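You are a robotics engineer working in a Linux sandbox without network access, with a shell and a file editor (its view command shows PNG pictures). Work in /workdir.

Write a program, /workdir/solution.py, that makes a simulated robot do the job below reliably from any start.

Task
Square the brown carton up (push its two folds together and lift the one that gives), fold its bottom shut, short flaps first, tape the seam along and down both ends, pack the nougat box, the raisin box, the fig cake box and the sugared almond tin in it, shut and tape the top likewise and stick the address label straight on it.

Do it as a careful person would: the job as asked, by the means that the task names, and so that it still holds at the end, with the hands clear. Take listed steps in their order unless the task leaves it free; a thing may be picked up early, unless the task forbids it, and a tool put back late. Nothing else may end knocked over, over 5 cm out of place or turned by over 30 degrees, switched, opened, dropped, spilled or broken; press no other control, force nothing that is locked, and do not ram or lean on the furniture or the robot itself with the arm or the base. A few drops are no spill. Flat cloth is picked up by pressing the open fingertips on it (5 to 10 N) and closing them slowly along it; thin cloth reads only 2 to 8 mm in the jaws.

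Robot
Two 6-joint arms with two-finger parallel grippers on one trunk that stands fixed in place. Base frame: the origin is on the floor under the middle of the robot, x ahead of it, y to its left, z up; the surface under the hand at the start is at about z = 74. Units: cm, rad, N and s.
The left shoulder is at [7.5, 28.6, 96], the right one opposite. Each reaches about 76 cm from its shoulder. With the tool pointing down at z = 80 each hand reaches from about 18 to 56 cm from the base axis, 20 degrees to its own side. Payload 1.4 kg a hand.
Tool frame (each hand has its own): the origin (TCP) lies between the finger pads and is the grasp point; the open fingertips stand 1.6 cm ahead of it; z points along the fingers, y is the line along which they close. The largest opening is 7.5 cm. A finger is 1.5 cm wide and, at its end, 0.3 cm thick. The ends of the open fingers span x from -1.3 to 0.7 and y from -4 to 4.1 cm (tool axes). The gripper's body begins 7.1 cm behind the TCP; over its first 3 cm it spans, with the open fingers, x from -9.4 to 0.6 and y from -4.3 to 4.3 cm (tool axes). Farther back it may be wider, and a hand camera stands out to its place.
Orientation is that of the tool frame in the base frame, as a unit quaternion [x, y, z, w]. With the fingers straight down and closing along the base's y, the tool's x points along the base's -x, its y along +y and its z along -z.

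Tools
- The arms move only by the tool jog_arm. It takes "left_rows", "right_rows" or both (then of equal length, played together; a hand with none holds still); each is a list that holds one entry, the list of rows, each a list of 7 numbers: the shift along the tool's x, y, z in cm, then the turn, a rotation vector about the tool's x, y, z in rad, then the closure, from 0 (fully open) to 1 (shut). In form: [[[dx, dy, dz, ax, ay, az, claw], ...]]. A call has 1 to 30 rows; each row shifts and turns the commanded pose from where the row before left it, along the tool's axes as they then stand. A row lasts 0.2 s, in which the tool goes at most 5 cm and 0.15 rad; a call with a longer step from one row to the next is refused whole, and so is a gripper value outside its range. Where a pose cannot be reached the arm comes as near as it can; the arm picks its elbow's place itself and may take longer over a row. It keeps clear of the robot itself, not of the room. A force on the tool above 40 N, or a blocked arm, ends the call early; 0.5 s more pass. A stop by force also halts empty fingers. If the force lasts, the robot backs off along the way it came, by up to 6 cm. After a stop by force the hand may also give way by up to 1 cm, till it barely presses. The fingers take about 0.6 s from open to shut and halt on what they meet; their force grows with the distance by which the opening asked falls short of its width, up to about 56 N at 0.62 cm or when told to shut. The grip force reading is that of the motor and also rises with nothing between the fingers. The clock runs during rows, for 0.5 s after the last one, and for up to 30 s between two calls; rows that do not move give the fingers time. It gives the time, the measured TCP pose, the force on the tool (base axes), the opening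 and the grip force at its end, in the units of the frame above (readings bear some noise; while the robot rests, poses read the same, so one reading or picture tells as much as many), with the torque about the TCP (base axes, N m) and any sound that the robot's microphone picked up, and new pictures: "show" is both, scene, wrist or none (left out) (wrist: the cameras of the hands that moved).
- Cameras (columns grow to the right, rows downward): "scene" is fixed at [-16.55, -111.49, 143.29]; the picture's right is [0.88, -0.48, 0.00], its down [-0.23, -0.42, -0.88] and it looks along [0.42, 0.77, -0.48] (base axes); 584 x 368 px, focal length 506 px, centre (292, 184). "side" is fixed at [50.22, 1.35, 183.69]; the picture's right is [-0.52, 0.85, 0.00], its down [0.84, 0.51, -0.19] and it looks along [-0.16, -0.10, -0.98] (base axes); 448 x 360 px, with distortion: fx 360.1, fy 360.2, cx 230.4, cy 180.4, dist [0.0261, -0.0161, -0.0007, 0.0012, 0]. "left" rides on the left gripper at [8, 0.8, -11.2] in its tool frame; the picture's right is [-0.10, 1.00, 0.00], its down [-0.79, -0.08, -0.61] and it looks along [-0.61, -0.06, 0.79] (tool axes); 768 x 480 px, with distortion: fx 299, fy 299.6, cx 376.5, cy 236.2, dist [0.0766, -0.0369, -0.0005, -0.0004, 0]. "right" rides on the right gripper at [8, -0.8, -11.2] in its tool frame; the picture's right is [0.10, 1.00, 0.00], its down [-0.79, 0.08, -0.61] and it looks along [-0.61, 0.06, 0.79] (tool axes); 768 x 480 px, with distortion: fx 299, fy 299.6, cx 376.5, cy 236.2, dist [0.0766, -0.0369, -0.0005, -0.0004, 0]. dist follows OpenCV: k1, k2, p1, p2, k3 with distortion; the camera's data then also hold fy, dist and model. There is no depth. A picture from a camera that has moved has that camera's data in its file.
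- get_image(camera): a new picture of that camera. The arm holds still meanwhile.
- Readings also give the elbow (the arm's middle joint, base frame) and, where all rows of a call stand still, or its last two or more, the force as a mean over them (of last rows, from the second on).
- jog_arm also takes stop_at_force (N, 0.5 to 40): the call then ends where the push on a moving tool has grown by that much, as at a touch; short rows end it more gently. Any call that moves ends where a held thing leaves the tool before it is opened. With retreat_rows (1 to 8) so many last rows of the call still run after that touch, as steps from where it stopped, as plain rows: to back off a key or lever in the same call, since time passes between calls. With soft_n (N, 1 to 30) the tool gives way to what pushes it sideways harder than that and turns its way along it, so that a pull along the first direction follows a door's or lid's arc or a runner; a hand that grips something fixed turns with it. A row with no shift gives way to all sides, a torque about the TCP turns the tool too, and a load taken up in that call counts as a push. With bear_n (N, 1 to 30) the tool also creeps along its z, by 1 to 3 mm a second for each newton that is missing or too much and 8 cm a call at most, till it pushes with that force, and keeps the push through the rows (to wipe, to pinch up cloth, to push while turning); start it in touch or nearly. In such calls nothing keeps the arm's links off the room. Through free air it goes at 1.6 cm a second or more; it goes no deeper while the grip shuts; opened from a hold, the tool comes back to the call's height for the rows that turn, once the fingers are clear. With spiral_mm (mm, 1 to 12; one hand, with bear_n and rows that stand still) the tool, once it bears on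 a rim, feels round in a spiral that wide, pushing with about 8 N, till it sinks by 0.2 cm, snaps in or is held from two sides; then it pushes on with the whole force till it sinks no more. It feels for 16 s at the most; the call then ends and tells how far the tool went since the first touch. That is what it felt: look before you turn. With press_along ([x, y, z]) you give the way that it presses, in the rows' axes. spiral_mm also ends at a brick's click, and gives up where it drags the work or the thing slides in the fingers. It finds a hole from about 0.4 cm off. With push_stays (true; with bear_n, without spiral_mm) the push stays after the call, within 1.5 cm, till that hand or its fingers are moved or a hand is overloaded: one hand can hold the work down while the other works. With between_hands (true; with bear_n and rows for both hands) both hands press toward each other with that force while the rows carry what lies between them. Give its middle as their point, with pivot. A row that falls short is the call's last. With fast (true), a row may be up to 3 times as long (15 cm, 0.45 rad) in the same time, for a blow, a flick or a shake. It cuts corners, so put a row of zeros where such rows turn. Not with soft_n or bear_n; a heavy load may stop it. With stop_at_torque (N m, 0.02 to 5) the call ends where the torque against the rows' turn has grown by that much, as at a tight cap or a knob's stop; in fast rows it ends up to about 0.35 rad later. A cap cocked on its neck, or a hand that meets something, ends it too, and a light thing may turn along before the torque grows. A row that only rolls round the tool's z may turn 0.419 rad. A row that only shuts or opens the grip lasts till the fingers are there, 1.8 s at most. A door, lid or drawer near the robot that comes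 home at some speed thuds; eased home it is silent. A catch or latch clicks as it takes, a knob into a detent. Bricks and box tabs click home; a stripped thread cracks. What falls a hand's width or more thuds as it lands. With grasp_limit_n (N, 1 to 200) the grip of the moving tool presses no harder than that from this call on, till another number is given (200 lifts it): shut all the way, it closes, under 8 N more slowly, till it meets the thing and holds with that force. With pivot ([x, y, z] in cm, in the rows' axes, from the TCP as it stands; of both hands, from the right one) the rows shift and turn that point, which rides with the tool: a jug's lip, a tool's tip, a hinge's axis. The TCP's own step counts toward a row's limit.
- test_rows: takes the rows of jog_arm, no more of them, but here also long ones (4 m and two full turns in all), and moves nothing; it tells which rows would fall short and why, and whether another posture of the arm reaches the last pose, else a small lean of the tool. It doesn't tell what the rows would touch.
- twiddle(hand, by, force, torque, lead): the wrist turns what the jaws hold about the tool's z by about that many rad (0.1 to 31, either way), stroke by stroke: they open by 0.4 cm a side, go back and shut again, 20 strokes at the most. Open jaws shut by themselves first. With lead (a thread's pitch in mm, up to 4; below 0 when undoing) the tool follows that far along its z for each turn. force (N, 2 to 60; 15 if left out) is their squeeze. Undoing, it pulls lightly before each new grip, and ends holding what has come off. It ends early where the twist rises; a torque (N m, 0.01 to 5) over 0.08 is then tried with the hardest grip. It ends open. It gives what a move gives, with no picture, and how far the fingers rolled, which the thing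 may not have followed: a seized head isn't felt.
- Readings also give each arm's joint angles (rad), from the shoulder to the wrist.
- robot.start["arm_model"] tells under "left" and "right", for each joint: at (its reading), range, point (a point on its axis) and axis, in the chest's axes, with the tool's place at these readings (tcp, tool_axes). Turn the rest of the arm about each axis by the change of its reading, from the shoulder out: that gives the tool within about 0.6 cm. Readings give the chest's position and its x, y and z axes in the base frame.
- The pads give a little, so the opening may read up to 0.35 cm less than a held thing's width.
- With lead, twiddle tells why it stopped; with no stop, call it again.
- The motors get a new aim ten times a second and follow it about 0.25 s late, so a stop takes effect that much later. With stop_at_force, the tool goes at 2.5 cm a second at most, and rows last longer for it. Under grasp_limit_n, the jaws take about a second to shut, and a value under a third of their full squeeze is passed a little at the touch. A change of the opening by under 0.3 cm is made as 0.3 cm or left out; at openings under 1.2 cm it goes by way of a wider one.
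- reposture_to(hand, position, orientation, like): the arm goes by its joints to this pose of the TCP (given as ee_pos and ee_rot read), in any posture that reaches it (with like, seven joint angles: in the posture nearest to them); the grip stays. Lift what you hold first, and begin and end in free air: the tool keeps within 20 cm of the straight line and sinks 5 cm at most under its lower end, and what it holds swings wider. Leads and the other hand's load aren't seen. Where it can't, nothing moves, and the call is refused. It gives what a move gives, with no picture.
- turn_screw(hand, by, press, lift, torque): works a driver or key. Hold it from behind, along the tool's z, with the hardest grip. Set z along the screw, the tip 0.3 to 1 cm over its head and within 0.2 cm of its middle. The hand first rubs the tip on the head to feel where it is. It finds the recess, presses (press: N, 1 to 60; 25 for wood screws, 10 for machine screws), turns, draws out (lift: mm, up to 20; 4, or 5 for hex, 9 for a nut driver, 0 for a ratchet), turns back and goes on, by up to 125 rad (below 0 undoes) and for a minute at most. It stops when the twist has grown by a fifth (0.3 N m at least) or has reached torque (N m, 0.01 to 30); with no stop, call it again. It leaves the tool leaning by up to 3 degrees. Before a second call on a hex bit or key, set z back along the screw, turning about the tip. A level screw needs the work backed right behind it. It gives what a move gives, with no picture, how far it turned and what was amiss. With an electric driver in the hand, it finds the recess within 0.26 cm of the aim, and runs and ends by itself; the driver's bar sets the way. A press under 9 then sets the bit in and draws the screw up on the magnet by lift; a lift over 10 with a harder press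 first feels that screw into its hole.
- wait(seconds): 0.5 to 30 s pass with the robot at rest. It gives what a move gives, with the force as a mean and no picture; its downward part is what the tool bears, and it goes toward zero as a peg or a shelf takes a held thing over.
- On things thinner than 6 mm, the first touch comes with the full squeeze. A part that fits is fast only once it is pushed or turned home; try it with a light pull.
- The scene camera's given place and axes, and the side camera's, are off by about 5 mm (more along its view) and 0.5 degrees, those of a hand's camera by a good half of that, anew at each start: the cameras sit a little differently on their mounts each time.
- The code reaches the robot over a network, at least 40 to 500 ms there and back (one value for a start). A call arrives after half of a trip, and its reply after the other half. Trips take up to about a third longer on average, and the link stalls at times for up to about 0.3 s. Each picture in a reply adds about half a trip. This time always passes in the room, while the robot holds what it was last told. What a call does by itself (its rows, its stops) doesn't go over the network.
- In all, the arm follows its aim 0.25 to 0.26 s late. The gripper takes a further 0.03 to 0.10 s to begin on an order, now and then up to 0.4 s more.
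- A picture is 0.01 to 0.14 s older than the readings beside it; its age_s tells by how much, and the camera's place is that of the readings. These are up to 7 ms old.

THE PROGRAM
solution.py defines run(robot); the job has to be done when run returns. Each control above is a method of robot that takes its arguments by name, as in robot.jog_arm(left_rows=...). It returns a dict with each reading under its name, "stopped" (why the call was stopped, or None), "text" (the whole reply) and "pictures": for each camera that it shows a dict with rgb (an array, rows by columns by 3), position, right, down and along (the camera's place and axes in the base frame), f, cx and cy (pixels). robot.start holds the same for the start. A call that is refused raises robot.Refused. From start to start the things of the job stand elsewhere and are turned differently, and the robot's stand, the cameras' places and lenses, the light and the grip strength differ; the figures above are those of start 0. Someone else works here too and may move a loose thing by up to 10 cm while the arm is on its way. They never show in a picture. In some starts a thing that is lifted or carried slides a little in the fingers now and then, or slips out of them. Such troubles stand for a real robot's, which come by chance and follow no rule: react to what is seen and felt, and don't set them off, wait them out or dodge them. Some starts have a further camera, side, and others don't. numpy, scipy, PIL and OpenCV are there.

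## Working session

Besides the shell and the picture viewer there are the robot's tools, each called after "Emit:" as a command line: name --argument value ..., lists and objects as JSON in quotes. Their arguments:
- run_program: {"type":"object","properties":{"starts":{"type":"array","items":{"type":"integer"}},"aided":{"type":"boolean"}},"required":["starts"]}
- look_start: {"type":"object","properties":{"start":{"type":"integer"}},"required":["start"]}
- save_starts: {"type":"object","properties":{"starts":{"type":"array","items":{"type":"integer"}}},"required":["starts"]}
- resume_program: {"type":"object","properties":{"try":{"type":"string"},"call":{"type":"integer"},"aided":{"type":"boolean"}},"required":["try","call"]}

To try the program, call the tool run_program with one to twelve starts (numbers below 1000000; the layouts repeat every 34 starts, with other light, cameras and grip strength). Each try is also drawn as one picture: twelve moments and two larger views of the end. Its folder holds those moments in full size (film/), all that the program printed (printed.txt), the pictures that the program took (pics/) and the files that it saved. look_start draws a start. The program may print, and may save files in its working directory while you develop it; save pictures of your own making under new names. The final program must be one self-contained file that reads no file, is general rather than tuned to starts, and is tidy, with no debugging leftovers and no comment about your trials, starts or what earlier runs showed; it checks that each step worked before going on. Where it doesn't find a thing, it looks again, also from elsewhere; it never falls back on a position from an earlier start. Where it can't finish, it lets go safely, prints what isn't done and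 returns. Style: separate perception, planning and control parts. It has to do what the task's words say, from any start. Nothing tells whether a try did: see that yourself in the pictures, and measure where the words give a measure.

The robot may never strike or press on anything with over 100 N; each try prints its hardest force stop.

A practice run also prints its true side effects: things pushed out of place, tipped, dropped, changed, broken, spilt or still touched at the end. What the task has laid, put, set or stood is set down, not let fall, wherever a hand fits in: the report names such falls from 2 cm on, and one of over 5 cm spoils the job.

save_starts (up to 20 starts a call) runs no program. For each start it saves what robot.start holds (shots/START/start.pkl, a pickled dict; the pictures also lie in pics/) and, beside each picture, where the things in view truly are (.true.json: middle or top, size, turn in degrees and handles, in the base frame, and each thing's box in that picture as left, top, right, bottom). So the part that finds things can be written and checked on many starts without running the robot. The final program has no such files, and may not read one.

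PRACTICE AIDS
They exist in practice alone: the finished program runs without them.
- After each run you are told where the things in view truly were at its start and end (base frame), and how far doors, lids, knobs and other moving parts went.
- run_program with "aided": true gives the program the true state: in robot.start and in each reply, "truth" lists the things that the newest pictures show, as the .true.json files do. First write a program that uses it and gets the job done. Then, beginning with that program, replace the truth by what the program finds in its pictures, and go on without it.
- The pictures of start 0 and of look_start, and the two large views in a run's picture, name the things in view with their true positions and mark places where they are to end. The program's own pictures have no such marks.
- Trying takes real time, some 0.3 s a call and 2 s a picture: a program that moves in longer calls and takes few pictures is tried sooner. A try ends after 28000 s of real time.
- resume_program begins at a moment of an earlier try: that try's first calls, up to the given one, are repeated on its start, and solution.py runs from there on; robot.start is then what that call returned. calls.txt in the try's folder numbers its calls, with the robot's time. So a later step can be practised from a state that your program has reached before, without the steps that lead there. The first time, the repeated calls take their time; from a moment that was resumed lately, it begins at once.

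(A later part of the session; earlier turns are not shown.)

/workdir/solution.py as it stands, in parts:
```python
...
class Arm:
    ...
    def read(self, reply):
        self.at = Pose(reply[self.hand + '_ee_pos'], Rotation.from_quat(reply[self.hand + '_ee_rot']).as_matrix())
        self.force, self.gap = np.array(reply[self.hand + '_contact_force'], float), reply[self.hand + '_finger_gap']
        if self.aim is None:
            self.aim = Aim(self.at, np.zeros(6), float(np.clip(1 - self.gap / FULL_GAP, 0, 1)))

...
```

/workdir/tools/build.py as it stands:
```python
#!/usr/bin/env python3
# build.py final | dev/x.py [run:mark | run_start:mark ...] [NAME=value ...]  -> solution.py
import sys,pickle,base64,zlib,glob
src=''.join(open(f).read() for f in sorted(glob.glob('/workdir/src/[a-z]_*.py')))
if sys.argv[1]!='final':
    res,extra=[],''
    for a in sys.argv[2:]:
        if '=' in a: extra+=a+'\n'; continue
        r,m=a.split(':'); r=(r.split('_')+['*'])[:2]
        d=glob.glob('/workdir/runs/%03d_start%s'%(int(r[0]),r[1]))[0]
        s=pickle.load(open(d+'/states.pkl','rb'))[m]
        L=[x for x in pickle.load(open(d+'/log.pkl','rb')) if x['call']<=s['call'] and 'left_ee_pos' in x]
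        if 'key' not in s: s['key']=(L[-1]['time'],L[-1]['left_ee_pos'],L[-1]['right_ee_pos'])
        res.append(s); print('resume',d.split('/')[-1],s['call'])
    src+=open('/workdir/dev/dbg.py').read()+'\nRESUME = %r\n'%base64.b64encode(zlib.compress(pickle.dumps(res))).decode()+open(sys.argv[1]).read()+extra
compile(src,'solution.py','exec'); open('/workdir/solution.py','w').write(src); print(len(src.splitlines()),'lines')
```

```bash
cd /workdir && python3 tools/build.py final && wc -l solution.py && python3 -c "import ast;ast.parse(open('solution.py').read());print('ok')" && ls runs | tail -5 && cp solution.py /workdir/solution_final_ctx27.py.bak
```

```text
2962 lines
2962 solution.py
ok
125_start219
125_start220
125_start221
125_start222
125_start223
```

Emit:
run_program --starts '[224,225,226,227,228,229,230,231,232,233,234,235]'

```text
start 224: the program ran to its end; ended at 1795 s after 1152 calls; force stops 0; side effects: none; picture: runs/126_start224/film.png
truly, at the start (base frame, cm): brown carton middle [42.9, -11.5, 74.2], turned -103.0 degrees; nougat box middle [33.9, 26.8, 75.2], turned -139.0 degrees; brown carton inside top [38.8, -10.6, 81.8], turned -103.0 degrees; raisin box middle [34.9, 9.3, 75.8], turned -58.0 degrees; fig cake box middle [24.7, 9.1, 75.5], turned 117.0 degrees; sugared almond tin middle [47.0, 9.1, 76.9], turned -177.0 degrees; address label middle [53.2, 22.2, 81.5], turned -106.0 degrees; brown carton left bottom flap middle [35.7, -6.2, 74.8], turned to 0.0 degrees (shut 90.0, open 0.0); brown carton front bottom flap middle [34.5, -9.6, 74.2], turned to 0.0 degrees (shut 90.0, open 0.0); brown carton left wall middle [43.7, -8.1, 74.8], turned to 2.0 degrees (shut 90.0, open 0.0); brown carton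 back bottom flap middle [31.1, -24.2, 75.1], turned to 0.0 degrees (shut 90.0, open 0.0); brown carton back wall middle [39.5, -26.1, 75.1], turned to 178.0 degrees (shut 90.0, open 0.0); brown carton right bottom flap middle [30.7, -27.7, 74.4], turned to -0.0 degrees (shut 90.0, open 0.0); brown carton left top flap middle [51.7, -10.0, 74.8], turned to 0.0 degrees (shut 90.0, open 0.0); brown carton front top flap middle [51.3, -13.5, 74.2], turned to 0.0 degrees (shut 90.0, open 0.0); brown carton right wall middle [38.7, -29.6, 74.4], turned to 2.0 degrees (shut 90.0, open 0.0)
truly, at the end (base frame, cm): brown carton middle [51.5, 5.9, 79.0], turned 8.0 degrees; address label middle [52.3, 1.7, 84.0], turned -82.0 degrees; red tape gun middle [37.8, -51.2, 76.9], turned 10.0 degrees; label feeder middle [55.7, 21.5, 77.7], turned -106.0 degrees; brown carton front top flap middle [52.0, 2.1, 83.8], turned to 90.2 degrees (shut 90.0, open 0.0); brown carton left top flap middle [45.2, -2.7, 83.4], turned to 89.8 degrees (shut 90.0, open 0.0); brown carton left wall middle [41.4, -3.2, 79.0], turned to 89.7 degrees (shut 90.0, open 0.0)
truly, parts that move: brown carton left bottom flap turns from 90 (shut) to 0 (open) degrees: 0 at the start, 0 to 136.5 on the way, 89.7 at the end; brown carton front bottom flap turns from 90 (shut) to 0 (open) degrees: 0 at the start, -6.5 to 90.3 on the way, 90 at the end; brown carton left wall turns from 90 (shut) to 0 (open) degrees: 2 at the start, 2 to 91.8 on the way, 89.7 at the end; brown carton back bottom flap turns from 90 (shut) to 0 (open) degrees: 0 at the start, -9.1 to 90.3 on the way, 90 at the end; brown carton back wall turns from 90 (shut) to 0 (open) degrees: 178 at the start, 50.5 to 178 on the way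, 90.3 at the end; brown carton right bottom flap turns from 90 (shut) to 0 (open) degrees: -0 at the start, -1.4 to 116.7 on the way, 89.7 at the end; brown carton left top flap turns from 90 (shut) to 0 (open) degrees: 0 at the start, -0.9 to 107 on the way, 89.8 at the end; brown carton front top flap turns from 90 (shut) to 0 (open) degrees: 0 at the start, -12.9 to 90.3 on the way, 90.2 at the end
Done.

start 225: the program ran to its end; ended at 1592 s after 966 calls; force stops 0; side effects: none; picture: runs/126_start225/film.png
truly, at the start (base frame, cm): brown carton middle [37.2, -10.8, 74.2], turned -73.0 degrees; nougat box middle [43.1, 21.1, 75.2], turned 81.0 degrees; brown carton inside top [33.2, -12.0, 81.8], turned -73.0 degrees; raisin box middle [36.3, 33.7, 75.8], turned -153.0 degrees; fig cake box middle [33.4, 20.9, 75.5], turned -68.0 degrees; sugared almond tin middle [60.8, -0.9, 76.9], turned 15.0 degrees; address label middle [54.4, 23.8, 81.5], turned -80.0 degrees; brown carton left wall middle [36.2, -7.5, 74.8], turned to 2.0 degrees (shut 90.0, open 0.0); brown carton left bottom flap middle [28.3, -9.8, 74.8], turned to 0.0 degrees (shut 90.0, open 0.0); brown carton front bottom flap middle [29.0, -13.3, 74.2], turned to 0.0 degrees (shut 90.0, open 0.0); brown carton left top flap middle [44.1, -5.1, 74.8], turned to 0.0 degrees (shut 90.0, open 0.0); brown carton front top flap middle [45.5, -8.4, 74.2], turned to 0.0 degrees (shut 90.0, open 0.0); brown carton back wall middle [41.5, -25.2, 75.1], turned to 178.0 degrees (shut 90.0, open 0.0); brown carton back bottom flap middle [33.2, -27.7, 75.1], turned to 0.0 degrees (shut 90.0, open 0.0); brown carton back top flap middle [49.8, -22.7, 75.1], turned to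 0.0 degrees (shut 90.0, open 0.0); brown carton right wall middle [42.5, -28.6, 74.4], turned to 2.0 degrees (shut 90.0, open 0.0)
truly, at the end (base frame, cm): brown carton middle [56.2, -3.2, 79.0], turned -1.0 degrees; address label middle [56.0, -7.8, 84.0], turned -91.0 degrees; red tape gun middle [51.3, -45.0, 76.9], turned 21.0 degrees; label feeder middle [57.0, 24.2, 77.7], turned -80.0 degrees; brown carton left top flap middle [48.8, -10.8, 83.4], turned to 89.7 degrees (shut 90.0, open 0.0); brown carton left wall middle [44.9, -10.8, 79.0], turned to 89.5 degrees (shut 90.0, open 0.0); brown carton back top flap middle [56.2, -14.8, 83.8], turned to 89.9 degrees (shut 90.0, open 0.0); brown carton back wall middle [56.1, -18.6, 79.0], turned to 90.5 degrees (shut 90.0, open 0.0)
truly, parts that move: brown carton left wall turns from 90 (shut) to 0 (open) degrees: 2 at the start, 2 to 93.3 on the way, 89.5 at the end; brown carton left bottom flap turns from 90 (shut) to 0 (open) degrees: 0 at the start, 0 to 136.7 on the way, 89.7 at the end; brown carton front bottom flap turns from 90 (shut) to 0 (open) degrees: 0 at the start, -5.8 to 90.3 on the way, 90 at the end; brown carton left top flap turns from 90 (shut) to 0 (open) degrees: 0 at the start, -1 to 109.6 on the way, 89.7 at the end; brown carton front top flap turns from 90 (shut) to 0 (open) degrees: 0 at the start, -9.1 to 89.7 on the way, 89.5 at the end; brown carton back wall turns from 90 (shut) to 0 (open) degrees: 178 at the start, 45 to 178 on the way, 90.5 at the end; brown carton back bottom flap turns from 90 (shut) to 0 (open) degrees: 0 at the start, -3.1 to 90.3 on the way, 90 at the end; brown carton back top flap turns from 90 (shut) to 0 (open) degrees: 0 at the start,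 -8.4 to 90.1 on the way, 89.9 at the end
Done.

start 226: the program ran to its end; ended at 1540 s after 1009 calls; force stops 0; side effects: none; picture: runs/126_start226/film.png
truly, at the start (base frame, cm): brown carton middle [44.7, -4.5, 74.2], turned -90.0 degrees; nougat box middle [34.7, 38.0, 75.2], turned 35.0 degrees; brown carton inside top [40.5, -4.5, 81.8], turned -90.0 degrees; raisin box middle [33.2, 25.7, 75.8], turned 166.0 degrees; fig cake box middle [35.4, 16.1, 75.5], turned -94.0 degrees; sugared almond tin middle [59.9, 11.7, 76.9], turned -28.0 degrees; address label middle [55.2, 23.0, 81.5], turned -90.0 degrees; brown carton left bottom flap middle [36.5, -1.0, 74.8], turned to 0.0 degrees (shut 90.0, open 0.0); brown carton front bottom flap middle [36.1, -4.5, 74.2], turned to 0.0 degrees (shut 90.0, open 0.0); brown carton back bottom flap middle [36.1, -19.5, 75.1], turned to 0.0 degrees (shut 90.0, open 0.0); brown carton left wall middle [44.7, -1.0, 74.8], turned to 2.0 degrees (shut 90.0, open 0.0); brown carton right bottom flap middle [36.5, -23.0, 74.4], turned to -0.0 degrees (shut 90.0, open 0.0); brown carton back wall middle [44.7, -19.5, 75.1], turned to 178.0 degrees (shut 90.0, open 0.0); brown carton right wall middle [44.7, -23.0, 74.4], turned to 2.0 degrees (shut 90.0, open 0.0); brown carton left top flap middle [52.9, -1.0, 74.8], turned to 0.0 degrees (shut 90.0, open 0.0); brown carton front top flap middle [53.3, -4.5, 74.2], turned to 0.0 degrees (shut 90.0, open 0.0)
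truly, at the end (base frame, cm): brown carton middle [56.2, -4.0, 79.0], turned -3.0 degrees; address label middle [55.9, -8.6, 84.1], turned -93.0 degrees; red tape gun middle [45.8, -43.5, 76.9], turned 10.0 degrees; brown carton left top flap middle [48.5, -11.3, 83.4], turned to 89.7 degrees (shut 90.0, open 0.0); brown carton left wall middle [44.7, -11.2, 79.0], turned to 89.5 degrees (shut 90.0, open 0.0); label feeder middle [57.8, 23.0, 77.7], turned -90.0 degrees; brown carton back top flap middle [55.8, -15.5, 83.8], turned to 89.9 degrees (shut 90.0, open 0.0); brown carton back wall middle [55.6, -19.4, 79.0], turned to 90.5 degrees (shut 90.0, open 0.0)
truly, parts that move: brown carton left bottom flap turns from 90 (shut) to 0 (open) degrees: 0 at the start, -0.3 to 135.8 on the way, 89.7 at the end; brown carton front bottom flap turns from 90 (shut) to 0 (open) degrees: 0 at the start, -5.3 to 90.3 on the way, 90 at the end; brown carton back bottom flap turns from 90 (shut) to 0 (open) degrees: 0 at the start, -7.8 to 90.3 on the way, 90 at the end; brown carton left wall turns from 90 (shut) to 0 (open) degrees: 2 at the start, 2 to 135 on the way, 89.5 at the end; brown carton right bottom flap turns from 90 (shut) to 0 (open) degrees: -0 at the start, -0.6 to 120 on the way, 89.7 at the end; brown carton back wall turns from 90 (shut) to 0 (open) degrees: 178 at the start, 45 to 178 on the way, 90.5 at the end; brown carton right wall turns from 90 (shut) to 0 (open) degrees: 2 at the start, 2 to 91.7 on the way, 89.5 at the end; brown carton left top flap turns from 90 (shut) to 0 (open) degrees: 0 at the start, -1.4 to 108.9 on the way, 89.7 at the end
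Done.

start 227: the program ran to its end; ended at 665 s after 445 calls; force stops 0; side effects: none; picture: runs/126_start227/film.png
truly, at the start (base frame, cm): brown carton middle [53.8, -28.9, 74.2], turned -104.0 degrees; nougat box middle [54.0, 15.5, 75.2], turned -61.0 degrees; brown carton inside top [49.7, -27.9, 81.8], turned -104.0 degrees; raisin box middle [42.2, -0.5, 75.8], turned -93.0 degrees; fig cake box middle [32.5, -3.1, 75.5], turned 179.0 degrees; sugared almond tin middle [46.4, -10.0, 76.9], turned -80.0 degrees; address label middle [59.8, -3.6, 81.5], turned -68.0 degrees; brown carton front bottom flap middle [45.4, -26.9, 74.2], turned to 0.0 degrees (shut 90.0, open 0.0); brown carton left bottom flap middle [46.6, -23.5, 74.8], turned to 0.0 degrees (shut 90.0, open 0.0); brown carton back bottom flap middle [41.9, -41.4, 75.1], turned to 0.0 degrees (shut 90.0, open 0.0); brown carton right bottom flap middle [41.4, -44.9, 74.4], turned to -0.0 degrees (shut 90.0, open 0.0); brown carton left wall middle [54.6, -25.5, 74.8], turned to 2.0 degrees (shut 90.0, open 0.0); brown carton back wall middle [50.2, -43.5, 75.1], turned to 178.0 degrees (shut 90.0, open 0.0); brown carton left top flap middle [62.6, -27.5, 74.8], turned to 0.0 degrees (shut 90.0, open 0.0); brown carton front top flap middle [62.2, -31.0, 74.2], turned to 0.0 degrees (shut 90.0, open 0.0); brown carton back top flap middle [58.6, -45.5, 75.1], turned to 0.0 degrees (shut 90.0, open 0.0)
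truly, at the end (base frame, cm): nougat box middle [54.0, 15.5, 75.2], turned -61.0 degrees; brown carton inside top [50.4, -27.5, 81.9], turned -128.0 degrees; raisin box middle [31.1, 21.9, 75.8], turned 0.0 degrees; fig cake box middle [30.3, 30.8, 75.5], turned -180.0 degrees; sugared almond tin middle [38.8, 29.8, 76.9], turned -35.0 degrees; address label middle [59.8, -3.6, 81.5], turned -68.0 degrees; brown carton back bottom flap middle [37.6, -36.6, 75.1], turned to 0.0 degrees (shut 90.0, open 0.0); brown carton right bottom flap middle [35.8, -39.6, 74.4], turned to -0.0 degrees (shut 90.0, open 0.0); brown carton right wall middle [42.2, -44.7, 74.4], turned to 2.0 degrees (shut 90.0, open 0.0); brown carton back wall middle [44.4, -41.9, 75.1], turned to 178.0 degrees (shut 90.0, open 0.0); brown carton front bottom flap middle [46.9, -24.8, 74.2], turned to -0.0 degrees (shut 90.0, open 0.0); brown carton back top flap middle [51.2, -47.3, 75.1], turned to 0.5 degrees (shut 90.0, open 0.0); brown carton left bottom flap middle [49.3, -22.3, 74.8], turned to 0.4 degrees (shut 90.0, open 0.0); brown carton left wall middle [55.8, -27.4, 74.8], turned to 2.0 degrees (shut 90.0, open 0.0); brown carton front top flap middle [60.5, -35.5, 74.2], turned to 0.0 degrees (shut 90.0, open 0.0); brown carton left top flap middle [62.3, -32.5, 74.8], turned to 0.0 degrees (shut 90.0, open 0.0)
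truly, parts that move: brown carton front bottom flap turns from 90 (shut) to 0 (open) degrees: 0 at the start, 0 to 0 on the way, -0 at the end; brown carton left bottom flap turns from 90 (shut) to 0 (open) degrees: 0 at the start, 0 to 0.4 on the way, 0.4 at the end; brown carton back bottom flap turns from 90 (shut) to 0 (open) degrees: 0 at the start, 0 to 0 on the way, 0 at the end; brown carton right bottom flap turns from 90 (shut) to 0 (open) degrees: -0 at the start, -0 to -0 on the way, -0 at the end; brown carton left wall turns from 90 (shut) to 0 (open) degrees: 2 at the start, 2 to 2 on the way, 2 at the end; brown carton back wall turns from 90 (shut) to 0 (open) degrees: 178 at the start, 178 to 178 on the way, 178 at the end; brown carton left top flap turns from 90 (shut) to 0 (open) degrees: 0 at the start, 0 to 0 on the way, 0 at the end; brown carton front top flap turns from 90 (shut) to 0 (open) degrees: 0 at the start, 0 to 0 on the way, 0 at the end
Stopped: the finger has missed the rim. Not done: square the carton up; stand it bottom up; crease one short bottom flap; crease the other short bottom flap; fold the short bottom flaps; bend one long bottom flap in; bend the other long bottom flap in; fold the long bottom flaps; tape the bottom; put the tape gun back; lay it on its end; stand it top up; pack the nougat box; pack the fig cake box; pack the raisin box; pack the sugared almond tin; crease one short top flap; crease the other short top flap; fold the short top flaps; bend one long top flap in; bend the other long top flap in; fold the long top flaps; tape the top; put the tape gun back; take the label; stick the label on.

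start 228: the program ran to its end; ended at 1455 s after 967 calls; force stops 0; side effects: none; picture: runs/126_start228/film.png
truly, at the start (base frame, cm): brown carton middle [54.1, -21.1, 74.2], turned -91.0 degrees; nougat box middle [55.5, 21.3, 75.2], turned -100.0 degrees; brown carton inside top [49.9, -21.0, 81.8], turned -91.0 degrees; raisin box middle [43.1, 21.2, 75.8], turned -138.0 degrees; fig cake box middle [45.5, 5.3, 75.5], turned -50.0 degrees; sugared almond tin middle [56.7, 7.1, 76.9], turned 87.0 degrees; address label middle [66.2, 9.0, 81.5], turned -95.0 degrees; brown carton left bottom flap middle [45.9, -17.4, 74.8], turned to 0.0 degrees (shut 90.0, open 0.0); brown carton front bottom flap middle [45.5, -20.9, 74.2], turned to 0.0 degrees (shut 90.0, open 0.0); brown carton back bottom flap middle [45.1, -35.9, 75.1], turned to 0.0 degrees (shut 90.0, open 0.0); brown carton left wall middle [54.2, -17.6, 74.8], turned to 2.0 degrees (shut 90.0, open 0.0); brown carton right bottom flap middle [45.4, -39.5, 74.4], turned to -0.0 degrees (shut 90.0, open 0.0); brown carton back wall middle [53.8, -36.1, 75.1], turned to 178.0 degrees (shut 90.0, open 0.0); brown carton right wall middle [53.7, -39.7, 74.4], turned to 2.0 degrees (shut 90.0, open 0.0); brown carton left top flap middle [62.4, -17.8, 74.8], turned to 0.0 degrees (shut 90.0, open 0.0); brown carton front top flap middle [62.7, -21.3, 74.2], turned to 0.0 degrees (shut 90.0, open 0.0)
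truly, at the end (base frame, cm): brown carton middle [56.4, -6.3, 79.0], turned -4.0 degrees; address label middle [56.1, -10.5, 84.0], turned -94.0 degrees; brown carton left top flap middle [48.5, -13.4, 83.4], turned to 89.7 degrees (shut 90.0, open 0.0); brown carton left wall middle [44.7, -13.2, 79.0], turned to 89.6 degrees (shut 90.0, open 0.0); brown carton back top flap middle [55.7, -17.8, 83.8], turned to 90.0 degrees (shut 90.0, open 0.0); brown carton back wall middle [55.4, -21.6, 79.0], turned to 90.4 degrees (shut 90.0, open 0.0); brown carton front top flap middle [56.1, -10.1, 83.8], turned to 90.0 degrees (shut 90.0, open 0.0)
truly, parts that move: brown carton left bottom flap turns from 90 (shut) to 0 (open) degrees: 0 at the start, -0.3 to 136.8 on the way, 89.7 at the end; brown carton front bottom flap turns from 90 (shut) to 0 (open) degrees: 0 at the start, -6 to 90.3 on the way, 90 at the end; brown carton back bottom flap turns from 90 (shut) to 0 (open) degrees: 0 at the start, -3.5 to 90.3 on the way, 90 at the end; brown carton left wall turns from 90 (shut) to 0 (open) degrees: 2 at the start, 2 to 135 on the way, 89.6 at the end; brown carton right bottom flap turns from 90 (shut) to 0 (open) degrees: -0 at the start, -1.5 to 123.8 on the way, 89.7 at the end; brown carton back wall turns from 90 (shut) to 0 (open) degrees: 178 at the start, 45 to 178 on the way, 90.4 at the end; brown carton right wall turns from 90 (shut) to 0 (open) degrees: 2 at the start, 2 to 135 on the way, 89.6 at the end; brown carton left top flap turns from 90 (shut) to 0 (open) degrees: 0 at the start, -0.6 to 109.5 on the way, 89.7 at the end
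Done.

start 229: the program ran to its end; ended at 1614 s after 960 calls; force stops 0; side effects: none; picture: runs/126_start229/film.png
truly, at the start (base frame, cm): brown carton middle [47.1, -10.8, 74.2], turned -102.0 degrees; nougat box middle [45.7, 30.7, 75.2], turned -14.0 degrees; brown carton inside top [43.0, -9.9, 81.8], turned -102.0 degrees; raisin box middle [30.5, 33.0, 75.8], turned -172.0 degrees; fig cake box middle [36.0, 9.7, 75.5], turned -172.0 degrees; sugared almond tin middle [47.7, 9.9, 76.9], turned -94.0 degrees; address label middle [55.2, 18.0, 81.5], turned -90.0 degrees; brown carton left bottom flap middle [39.7, -5.6, 74.8], turned to 0.0 degrees (shut 90.0, open 0.0); brown carton front bottom flap middle [38.6, -9.0, 74.2], turned to 0.0 degrees (shut 90.0, open 0.0); brown carton back bottom flap middle [35.5, -23.6, 75.1], turned to 0.0 degrees (shut 90.0, open 0.0); brown carton left wall middle [47.8, -7.3, 74.8], turned to 2.0 degrees (shut 90.0, open 0.0); brown carton right bottom flap middle [35.2, -27.1, 74.4], turned to -0.0 degrees (shut 90.0, open 0.0); brown carton back wall middle [43.9, -25.4, 75.1], turned to 178.0 degrees (shut 90.0, open 0.0); brown carton right wall middle [43.2, -28.9, 74.4], turned to 2.0 degrees (shut 90.0, open 0.0); brown carton left top flap middle [55.9, -9.0, 74.8], turned to 0.0 degrees (shut 90.0, open 0.0); brown carton front top flap middle [55.5, -12.5, 74.2], turned to 0.0 degrees (shut 90.0, open 0.0)
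truly, at the end (base frame, cm): brown carton middle [56.3, -3.4, 79.0], turned -1.0 degrees; address label middle [56.0, -8.1, 84.0], turned -92.0 degrees; red tape gun middle [46.0, -48.6, 76.9], turned 10.0 degrees; brown carton left top flap middle [48.8, -10.9, 83.4], turned to 89.7 degrees (shut 90.0, open 0.0); brown carton left wall middle [45.0, -10.9, 79.0], turned to 89.5 degrees (shut 90.0, open 0.0); brown carton back top flap middle [56.1, -15.0, 83.8], turned to 90.1 degrees (shut 90.0, open 0.0); label feeder middle [57.8, 18.0, 77.7], turned -90.0 degrees; brown carton back wall middle [56.0, -18.8, 79.0], turned to 90.5 degrees (shut 90.0, open 0.0)
truly, parts that move: brown carton left bottom flap turns from 90 (shut) to 0 (open) degrees: 0 at the start, -1.4 to 133.1 on the way, 89.7 at the end; brown carton front bottom flap turns from 90 (shut) to 0 (open) degrees: 0 at the start, -5.2 to 90.3 on the way, 90 at the end; brown carton back bottom flap turns from 90 (shut) to 0 (open) degrees: 0 at the start, -2.1 to 90.3 on the way, 90 at the end; brown carton left wall turns from 90 (shut) to 0 (open) degrees: 2 at the start, 2 to 91.6 on the way, 89.5 at the end; brown carton right bottom flap turns from 90 (shut) to 0 (open) degrees: -0 at the start, -1.6 to 124.3 on the way, 89.7 at the end; brown carton back wall turns from 90 (shut) to 0 (open) degrees: 178 at the start, 45 to 178 on the way, 90.5 at the end; brown carton right wall turns from 90 (shut) to 0 (open) degrees: 2 at the start, 2 to 135 on the way, 89.5 at the end; brown carton left top flap turns from 90 (shut) to 0 (open) degrees: 0 at the start, -0.9 to 107.5 on the way, 89.7 at the end
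Done.

start 230: the program ran to its end; ended at 1769 s after 944 calls; force stops 0; side effects: none; picture: runs/126_start230/film.png
truly, at the start (base frame, cm): brown carton middle [36.9, -3.9, 74.2], turned -82.0 degrees; nougat box middle [48.4, 29.7, 75.2], turned -92.0 degrees; brown carton inside top [32.7, -4.5, 81.8], turned -82.0 degrees; raisin box middle [35.5, 38.8, 75.8], turned -137.0 degrees; fig cake box middle [33.7, 21.7, 75.5], turned -76.0 degrees; sugared almond tin middle [36.9, 12.4, 76.9], turned 93.0 degrees; address label middle [50.7, 15.3, 81.5], turned -89.0 degrees; brown carton front bottom flap middle [28.4, -5.1, 74.2], turned to 0.0 degrees (shut 90.0, open 0.0); brown carton left bottom flap middle [28.3, -1.6, 74.8], turned to 0.0 degrees (shut 90.0, open 0.0); brown carton left wall middle [36.4, -0.5, 74.8], turned to 2.0 degrees (shut 90.0, open 0.0); brown carton back bottom flap middle [30.4, -19.9, 75.1], turned to 0.0 degrees (shut 90.0, open 0.0); brown carton back wall middle [38.9, -18.8, 75.1], turned to 178.0 degrees (shut 90.0, open 0.0); brown carton front top flap middle [45.5, -2.8, 74.2], turned to 0.0 degrees (shut 90.0, open 0.0); brown carton right bottom flap middle [31.2, -23.4, 74.4], turned to -0.0 degrees (shut 90.0, open 0.0); brown carton left top flap middle [44.6, 0.7, 74.8], turned to 0.0 degrees (shut 90.0, open 0.0); brown carton right wall middle [39.4, -22.3, 74.4], turned to 2.0 degrees (shut 90.0, open 0.0)
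truly, at the end (base frame, cm): brown carton middle [54.5, -6.7, 79.0], turned -4.0 degrees; address label middle [54.2, -11.2, 84.1], turned -95.0 degrees; red tape gun middle [49.0, -41.6, 76.9], turned 15.0 degrees; brown carton left top flap middle [46.6, -13.8, 83.4], turned to 89.7 degrees (shut 90.0, open 0.0); brown carton left wall middle [42.8, -13.5, 79.0], turned to 89.6 degrees (shut 90.0, open 0.0); brown carton back top flap middle [53.7, -18.2, 83.8], turned to 89.9 degrees (shut 90.0, open 0.0); brown carton back wall middle [53.4, -22.0, 79.0], turned to 90.4 degrees (shut 90.0, open 0.0); label feeder middle [53.3, 15.4, 77.7], turned -89.0 degrees; brown carton front top flap middle [54.2, -10.5, 83.8], turned to 89.4 degrees (shut 90.0, open 0.0)
truly, parts that move: brown carton front bottom flap turns from 90 (shut) to 0 (open) degrees: 0 at the start, -6.3 to 90.3 on the way, 90 at the end; brown carton left bottom flap turns from 90 (shut) to 0 (open) degrees: 0 at the start, 0 to 133.9 on the way, 89.7 at the end; brown carton left wall turns from 90 (shut) to 0 (open) degrees: 2 at the start, 2 to 90.9 on the way, 89.6 at the end; brown carton back bottom flap turns from 90 (shut) to 0 (open) degrees: 0 at the start, -4.8 to 90.3 on the way, 90 at the end; brown carton back wall turns from 90 (shut) to 0 (open) degrees: 178 at the start, 50.7 to 178 on the way, 90.4 at the end; brown carton front top flap turns from 90 (shut) to 0 (open) degrees: 0 at the start, -13.2 to 89.5 on the way, 89.4 at the end; brown carton right bottom flap turns from 90 (shut) to 0 (open) degrees: -0 at the start, -0.8 to 117.9 on the way, 89.7 at the end; brown carton left top flap turns from 90 (shut) to 0 (open) degrees: 0 at the start, -1 to 107 on the way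, 89.7 at the end
Done.

start 231: the program ran to its end; ended at 1537 s after 1014 calls; force stops 0; side effects: none; picture: runs/126_start231/film.png
truly, at the start (base frame, cm): brown carton middle [49.6, -24.3, 74.2], turned -104.0 degrees; nougat box middle [49.7, 15.0, 75.2], turned 47.0 degrees; brown carton inside top [45.5, -23.3, 81.8], turned -104.0 degrees; raisin box middle [37.0, 5.7, 75.8], turned 68.0 degrees; fig cake box middle [49.4, 2.4, 75.5], turned 26.0 degrees; sugared almond tin middle [58.8, -7.0, 76.9], turned 88.0 degrees; address label middle [63.2, 4.3, 81.5], turned -76.0 degrees; brown carton left bottom flap middle [42.5, -18.9, 74.8], turned to 0.0 degrees (shut 90.0, open 0.0); brown carton front bottom flap middle [41.2, -22.2, 74.2], turned to 0.0 degrees (shut 90.0, open 0.0); brown carton back bottom flap middle [37.5, -36.7, 75.1], turned to 0.0 degrees (shut 90.0, open 0.0); brown carton left wall middle [50.4, -20.9, 74.8], turned to 2.0 degrees (shut 90.0, open 0.0); brown carton right bottom flap middle [37.0, -40.2, 74.4], turned to -0.0 degrees (shut 90.0, open 0.0); brown carton back wall middle [45.8, -38.8, 75.1], turned to 178.0 degrees (shut 90.0, open 0.0); brown carton right wall middle [45.0, -42.2, 74.4], turned to 2.0 degrees (shut 90.0, open 0.0); brown carton left top flap middle [58.4, -23.0, 74.8], turned to 0.0 degrees (shut 90.0, open 0.0); brown carton front top flap middle [57.9, -26.5, 74.2], turned to 0.0 degrees (shut 90.0, open 0.0)
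truly, at the end (base frame, cm): brown carton middle [54.7, -4.2, 79.0], turned -1.0 degrees; address label middle [54.3, -8.7, 84.0], turned -93.0 degrees; brown carton left top flap middle [47.2, -11.7, 83.4], turned to 89.8 degrees (shut 90.0, open 0.0); brown carton left wall middle [43.4, -11.6, 79.0], turned to 89.7 degrees (shut 90.0, open 0.0); brown carton back top flap middle [54.5, -15.7, 83.8], turned to 90.1 degrees (shut 90.0, open 0.0); brown carton back wall middle [54.4, -19.5, 79.0], turned to 90.3 degrees (shut 90.0, open 0.0)
truly, parts that move: brown carton left bottom flap turns from 90 (shut) to 0 (open) degrees: 0 at the start, 0 to 134.1 on the way, 89.7 at the end; brown carton front bottom flap turns from 90 (shut) to 0 (open) degrees: 0 at the start, -5.6 to 90.3 on the way, 90 at the end; brown carton back bottom flap turns from 90 (shut) to 0 (open) degrees: 0 at the start, -5.6 to 90.3 on the way, 90 at the end; brown carton left wall turns from 90 (shut) to 0 (open) degrees: 2 at the start, 2 to 135 on the way, 89.7 at the end; brown carton right bottom flap turns from 90 (shut) to 0 (open) degrees: -0 at the start, -1 to 125 on the way, 89.7 at the end; brown carton back wall turns from 90 (shut) to 0 (open) degrees: 178 at the start, 45 to 178 on the way, 90.3 at the end; brown carton right wall turns from 90 (shut) to 0 (open) degrees: 2 at the start, 2 to 91.5 on the way, 89.7 at the end; brown carton left top flap turns from 90 (shut) to 0 (open) degrees: 0 at the start, -1.1 to 112.7 on the way, 89.8 at the end
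Done.

start 232: the program ran to its end; ended at 1755 s after 1130 calls; force stops 0; side effects: none; picture: runs/126_start232/film.png
truly, at the start (base frame, cm): brown carton middle [53.3, -17.8, 74.2], turned -96.0 degrees; nougat box middle [55.5, 16.9, 75.2], turned 96.0 degrees; brown carton inside top [49.1, -17.4, 81.8], turned -96.0 degrees; raisin box middle [45.1, 17.9, 75.8], turned -153.0 degrees; fig cake box middle [49.1, 2.5, 75.5], turned -37.0 degrees; sugared almond tin middle [38.6, -11.3, 76.9], turned -86.0 degrees; address label middle [67.6, 1.9, 81.5], turned -119.0 degrees; brown carton left bottom flap middle [45.5, -13.5, 74.8], turned to 0.0 degrees (shut 90.0, open 0.0); brown carton front bottom flap middle [44.7, -16.9, 74.2], turned to 0.0 degrees (shut 90.0, open 0.0); brown carton back bottom flap middle [43.1, -31.8, 75.1], turned to 0.0 degrees (shut 90.0, open 0.0); brown carton left wall middle [53.7, -14.3, 74.8], turned to 2.0 degrees (shut 90.0, open 0.0); brown carton right bottom flap middle [43.2, -35.4, 74.4], turned to -0.0 degrees (shut 90.0, open 0.0); brown carton back wall middle [51.7, -32.7, 75.1], turned to 178.0 degrees (shut 90.0, open 0.0); brown carton right wall middle [51.4, -36.2, 74.4], turned to 2.0 degrees (shut 90.0, open 0.0); brown carton left top flap middle [61.9, -15.2, 74.8], turned to 0.0 degrees (shut 90.0, open 0.0); brown carton front top flap middle [61.9, -18.7, 74.2], turned to 0.0 degrees (shut 90.0, open 0.0)
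truly, at the end (base frame, cm): brown carton middle [54.5, -6.5, 79.0], turned -2.0 degrees; address label middle [54.0, -11.2, 84.0], turned -92.0 degrees; brown carton left top flap middle [46.9, -13.8, 83.4], turned to 89.9 degrees (shut 90.0, open 0.0); brown carton left wall middle [43.1, -13.7, 79.0], turned to 89.9 degrees (shut 90.0, open 0.0); brown carton back top flap middle [54.1, -18.0, 83.8], turned to 90.2 degrees (shut 90.0, open 0.0); brown carton back wall middle [53.9, -21.8, 79.0], turned to 90.1 degrees (shut 90.0, open 0.0); brown carton front top flap middle [54.4, -10.3, 83.8], turned to 90.2 degrees (shut 90.0, open 0.0)
truly, parts that move: brown carton left bottom flap turns from 90 (shut) to 0 (open) degrees: 0 at the start, 0 to 134 on the way, 89.7 at the end; brown carton front bottom flap turns from 90 (shut) to 0 (open) degrees: 0 at the start, -5.4 to 90.3 on the way, 90 at the end; brown carton back bottom flap turns from 90 (shut) to 0 (open) degrees: 0 at the start, -1.1 to 90.3 on the way, 90 at the end; brown carton left wall turns from 90 (shut) to 0 (open) degrees: 2 at the start, 2 to 135 on the way, 89.9 at the end; brown carton right bottom flap turns from 90 (shut) to 0 (open) degrees: -0 at the start, -0.6 to 117.9 on the way, 89.7 at the end; brown carton back wall turns from 90 (shut) to 0 (open) degrees: 178 at the start, 45 to 178 on the way, 90.1 at the end; brown carton right wall turns from 90 (shut) to 0 (open) degrees: 2 at the start, 2 to 135 on the way, 89.9 at the end; brown carton left top flap turns from 90 (shut) to 0 (open) degrees: 0 at the start, -0.9 to 109.5 on the way, 89.9 at the end
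Done.

start 233: the program ran to its end; ended at 1644 s after 952 calls; force stops 0; side effects: none; picture: runs/126_start233/film.png
truly, at the start (base frame, cm): brown carton middle [40.0, -20.0, 74.2], turned -85.0 degrees; nougat box middle [43.4, 18.9, 75.2], turned -106.0 degrees; brown carton inside top [35.8, -20.4, 81.8], turned -85.0 degrees; raisin box middle [32.5, 18.2, 75.8], turned 71.0 degrees; fig cake box middle [45.2, 0.1, 75.5], turned -144.0 degrees; sugared almond tin middle [60.2, 18.8, 76.9], turned -24.0 degrees; address label middle [60.4, 6.8, 81.5], turned -94.0 degrees; brown carton left bottom flap middle [31.5, -17.3, 74.8], turned to 0.0 degrees (shut 90.0, open 0.0); brown carton front bottom flap middle [31.4, -20.8, 74.2], turned to 0.0 degrees (shut 90.0, open 0.0); brown carton left wall middle [39.7, -16.5, 74.8], turned to 2.0 degrees (shut 90.0, open 0.0); brown carton back bottom flap middle [32.8, -35.8, 75.1], turned to 0.0 degrees (shut 90.0, open 0.0); brown carton left top flap middle [47.9, -15.8, 74.8], turned to 0.0 degrees (shut 90.0, open 0.0); brown carton front top flap middle [48.6, -19.2, 74.2], turned to 0.0 degrees (shut 90.0, open 0.0); brown carton back wall middle [41.4, -34.9, 75.1], turned to 178.0 degrees (shut 90.0, open 0.0); brown carton right bottom flap middle [33.5, -39.2, 74.4], turned to -0.0 degrees (shut 90.0, open 0.0); brown carton right wall middle [41.7, -38.5, 74.4], turned to 2.0 degrees (shut 90.0, open 0.0)
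truly, at the end (base frame, cm): brown carton middle [51.4, -3.8, 79.0], turned 1.0 degrees; address label middle [51.4, -8.1, 84.0], turned -90.0 degrees; brown carton left top flap middle [44.1, -11.6, 83.4], turned to 89.8 degrees (shut 90.0, open 0.0); brown carton left wall middle [40.3, -11.6, 79.0], turned to 89.8 degrees (shut 90.0, open 0.0); brown carton back top flap middle [51.5, -15.4, 83.8], turned to 90.1 degrees (shut 90.0, open 0.0); red tape gun middle [45.7, -56.4, 76.9], turned -11.0 degrees; brown carton back wall middle [51.6, -19.2, 79.0], turned to 90.2 degrees (shut 90.0, open 0.0); brown carton front top flap middle [51.4, -7.7, 83.8], turned to 90.0 degrees (shut 90.0, open 0.0)
truly, parts that move: brown carton left bottom flap turns from 90 (shut) to 0 (open) degrees: 0 at the start, -0.9 to 137.4 on the way, 89.7 at the end; brown carton front bottom flap turns from 90 (shut) to 0 (open) degrees: 0 at the start, -5.1 to 90.3 on the way, 90 at the end; brown carton left wall turns from 90 (shut) to 0 (open) degrees: 2 at the start, 2 to 135 on the way, 89.8 at the end; brown carton back bottom flap turns from 90 (shut) to 0 (open) degrees: 0 at the start, -7.6 to 90.3 on the way, 90 at the end; brown carton left top flap turns from 90 (shut) to 0 (open) degrees: 0 at the start, -0.5 to 109 on the way, 89.8 at the end; brown carton front top flap turns from 90 (shut) to 0 (open) degrees: 0 at the start, -12.4 to 90.1 on the way, 90 at the end; brown carton back wall turns from 90 (shut) to 0 (open) degrees: 178 at the start, 45 to 178 on the way, 90.2 at the end; brown carton right bottom flap turns from 90 (shut) to 0 (open) degrees: -0 at the start, -0.6 to 120.1 on the way, 89.7 at the end
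Done.

start 234: the program ran to its end; ended at 1523 s after 1018 calls; force stops 0; side effects: none; picture: runs/126_start234/film.png
truly, at the start (base frame, cm): brown carton middle [42.6, -20.8, 74.2], turned -80.0 degrees; nougat box middle [49.7, 14.6, 75.2], turned -106.0 degrees; brown carton inside top [38.4, -21.6, 81.8], turned -80.0 degrees; raisin box middle [37.2, 9.9, 75.8], turned 25.0 degrees; fig cake box middle [41.5, -0.7, 75.5], turned 54.0 degrees; sugared almond tin middle [51.7, -1.4, 76.9], turned -90.0 degrees; address label middle [65.7, 6.1, 81.5], turned -101.0 degrees; brown carton left bottom flap middle [33.8, -18.8, 74.8], turned to 0.0 degrees (shut 90.0, open 0.0); brown carton front bottom flap middle [34.1, -22.3, 74.2], turned to 0.0 degrees (shut 90.0, open 0.0); brown carton left wall middle [41.9, -17.3, 74.8], turned to 2.0 degrees (shut 90.0, open 0.0); brown carton back bottom flap middle [36.8, -37.1, 75.1], turned to 0.0 degrees (shut 90.0, open 0.0); brown carton back wall middle [45.2, -35.5, 75.1], turned to 178.0 degrees (shut 90.0, open 0.0); brown carton right bottom flap middle [37.8, -40.5, 74.4], turned to -0.0 degrees (shut 90.0, open 0.0); brown carton left top flap middle [50.0, -15.9, 74.8], turned to 0.0 degrees (shut 90.0, open 0.0); brown carton front top flap middle [51.1, -19.3, 74.2], turned to 0.0 degrees (shut 90.0, open 0.0); brown carton right wall middle [45.9, -39.0, 74.4], turned to 2.0 degrees (shut 90.0, open 0.0)
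truly, at the end (base frame, cm): brown carton middle [55.9, -4.9, 79.0], turned -1.0 degrees; address label middle [55.8, -9.3, 84.0], turned -92.0 degrees; brown carton left top flap middle [48.4, -12.4, 83.4], turned to 89.8 degrees (shut 90.0, open 0.0); brown carton left wall middle [44.6, -12.3, 79.0], turned to 89.5 degrees (shut 90.0, open 0.0); brown carton back top flap middle [55.7, -16.4, 83.8], turned to 90.1 degrees (shut 90.0, open 0.0); brown carton back wall middle [55.7, -20.3, 79.0], turned to 90.5 degrees (shut 90.0, open 0.0); red tape gun middle [57.3, -54.3, 76.9], turned 16.0 degrees
truly, parts that move: brown carton left bottom flap turns from 90 (shut) to 0 (open) degrees: 0 at the start, -0.3 to 136.5 on the way, 89.7 at the end; brown carton front bottom flap turns from 90 (shut) to 0 (open) degrees: 0 at the start, -5.8 to 90.3 on the way, 90 at the end; brown carton left wall turns from 90 (shut) to 0 (open) degrees: 2 at the start, 2 to 135 on the way, 89.5 at the end; brown carton back bottom flap turns from 90 (shut) to 0 (open) degrees: 0 at the start, -7.5 to 90.3 on the way, 90 at the end; brown carton back wall turns from 90 (shut) to 0 (open) degrees: 178 at the start, 45 to 178 on the way, 90.5 at the end; brown carton right bottom flap turns from 90 (shut) to 0 (open) degrees: -0 at the start, -1.6 to 120.6 on the way, 89.7 at the end; brown carton left top flap turns from 90 (shut) to 0 (open) degrees: 0 at the start, -1.2 to 107.5 on the way, 89.8 at the end; brown carton front top flap turns from 90 (shut) to 0 (open) degrees: 0 at the start, -13 to 90.1 on the way, 89.9 at the end
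Done.

start 235: the program ran to its end; ended at 1748 s after 948 calls; force stops 0; side effects: none; picture: runs/126_start235/film.png
truly, at the start (base frame, cm): brown carton middle [36.1, -16.3, 74.2], turned -66.0 degrees; nougat box middle [37.6, 13.5, 75.2], turned 9.0 degrees; brown carton inside top [32.2, -18.0, 81.8], turned -66.0 degrees; raisin box middle [27.0, 29.3, 75.8], turned -93.0 degrees; fig cake box middle [29.2, 3.9, 75.5], turned -94.0 degrees; sugared almond tin middle [45.8, 2.3, 76.9], turned 46.0 degrees; address label middle [54.0, 16.4, 81.5], turned -114.0 degrees; brown carton left wall middle [34.7, -13.1, 74.8], turned to 2.0 degrees (shut 90.0, open 0.0); brown carton left bottom flap middle [27.1, -16.4, 74.8], turned to 0.0 degrees (shut 90.0, open 0.0); brown carton front bottom flap middle [28.2, -19.8, 74.2], turned to 0.0 degrees (shut 90.0, open 0.0); brown carton back wall middle [42.2, -29.9, 75.1], turned to 178.0 degrees (shut 90.0, open 0.0); brown carton left top flap middle [42.2, -9.7, 74.8], turned to 0.0 degrees (shut 90.0, open 0.0); brown carton back bottom flap middle [34.3, -33.5, 75.1], turned to 0.0 degrees (shut 90.0, open 0.0); brown carton front top flap middle [44.0, -12.7, 74.2], turned to 0.0 degrees (shut 90.0, open 0.0); brown carton right wall middle [43.6, -33.2, 74.4], turned to 2.0 degrees (shut 90.0, open 0.0); brown carton back top flap middle [50.1, -26.4, 75.1], turned to 0.0 degrees (shut 90.0, open 0.0)
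truly, at the end (base frame, cm): brown carton middle [53.4, -3.8, 79.0], turned -1.0 degrees; address label middle [53.3, -9.0, 84.0], turned -92.0 degrees; red tape gun middle [38.3, -57.5, 76.9], turned 10.0 degrees; brown carton left top flap middle [46.0, -11.4, 83.4], turned to 89.8 degrees (shut 90.0, open 0.0); brown carton left wall middle [42.1, -11.4, 79.0], turned to 89.9 degrees (shut 90.0, open 0.0); brown carton back top flap middle [53.3, -15.4, 83.8], turned to 90.1 degrees (shut 90.0, open 0.0); brown carton back wall middle [53.2, -19.2, 79.0], turned to 90.1 degrees (shut 90.0, open 0.0); label feeder middle [56.4, 15.3, 77.7], turned -114.0 degrees; brown carton front top flap middle [53.4, -7.7, 83.8], turned to 90.1 degrees (shut 90.0, open 0.0)
truly, parts that move: brown carton left wall turns from 90 (shut) to 0 (open) degrees: 2 at the start, 2 to 135 on the way, 89.9 at the end; brown carton left bottom flap turns from 90 (shut) to 0 (open) degrees: 0 at the start, 0 to 138.2 on the way, 89.7 at the end; brown carton front bottom flap turns from 90 (shut) to 0 (open) degrees: 0 at the start, -5.3 to 90.3 on the way, 90 at the end; brown carton back wall turns from 90 (shut) to 0 (open) degrees: 178 at the start, 45 to 178 on the way, 90.1 at the end; brown carton left top flap turns from 90 (shut) to 0 (open) degrees: 0 at the start, -1.1 to 109 on the way, 89.8 at the end; brown carton back bottom flap turns from 90 (shut) to 0 (open) degrees: 0 at the start, -6 to 90.3 on the way, 90 at the end; brown carton front top flap turns from 90 (shut) to 0 (open) degrees: 0 at the start, -11.6 to 90.2 on the way, 90.1 at the end; brown carton right wall turns from 90 (shut) to 0 (open) degrees: 2 at the start, 2 to 92 on the way, 89.9 at the end
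Done.
```

```bash
cd /workdir && for s in 224 225 226 227 228 229 230 231 232 233 234 235; do echo "== $s"; grep -v '^Done' runs/126_start$s/printed.txt | cut -c1-200 | head -12; done; ls runs/126_start224 runs/126_start224/film; ls runs/126_start224/pics | wc -l
```

```text
== 224
== 225
== 226
== 227
Stopped: the finger has missed the rim. Not done: square the carton up; stand it bottom up; crease one short bottom flap; crease the other short bottom flap; fold the short bottom flaps; bend one long
== 228
== 229
== 230
== 231
== 232
== 233
== 234
== 235
runs/126_start224:
calls.txt
film
film.png
pics
printed.txt
solution.py

runs/126_start224/film:
00_0s.png
01_266s.png
02_632s.png
03_907s.png
04_1126s.png
05_1296s.png
06_1454s.png
07_1498s.png
08_1540s.png
09_1633s.png
10_1729s.png
11_1795s.png
610
```

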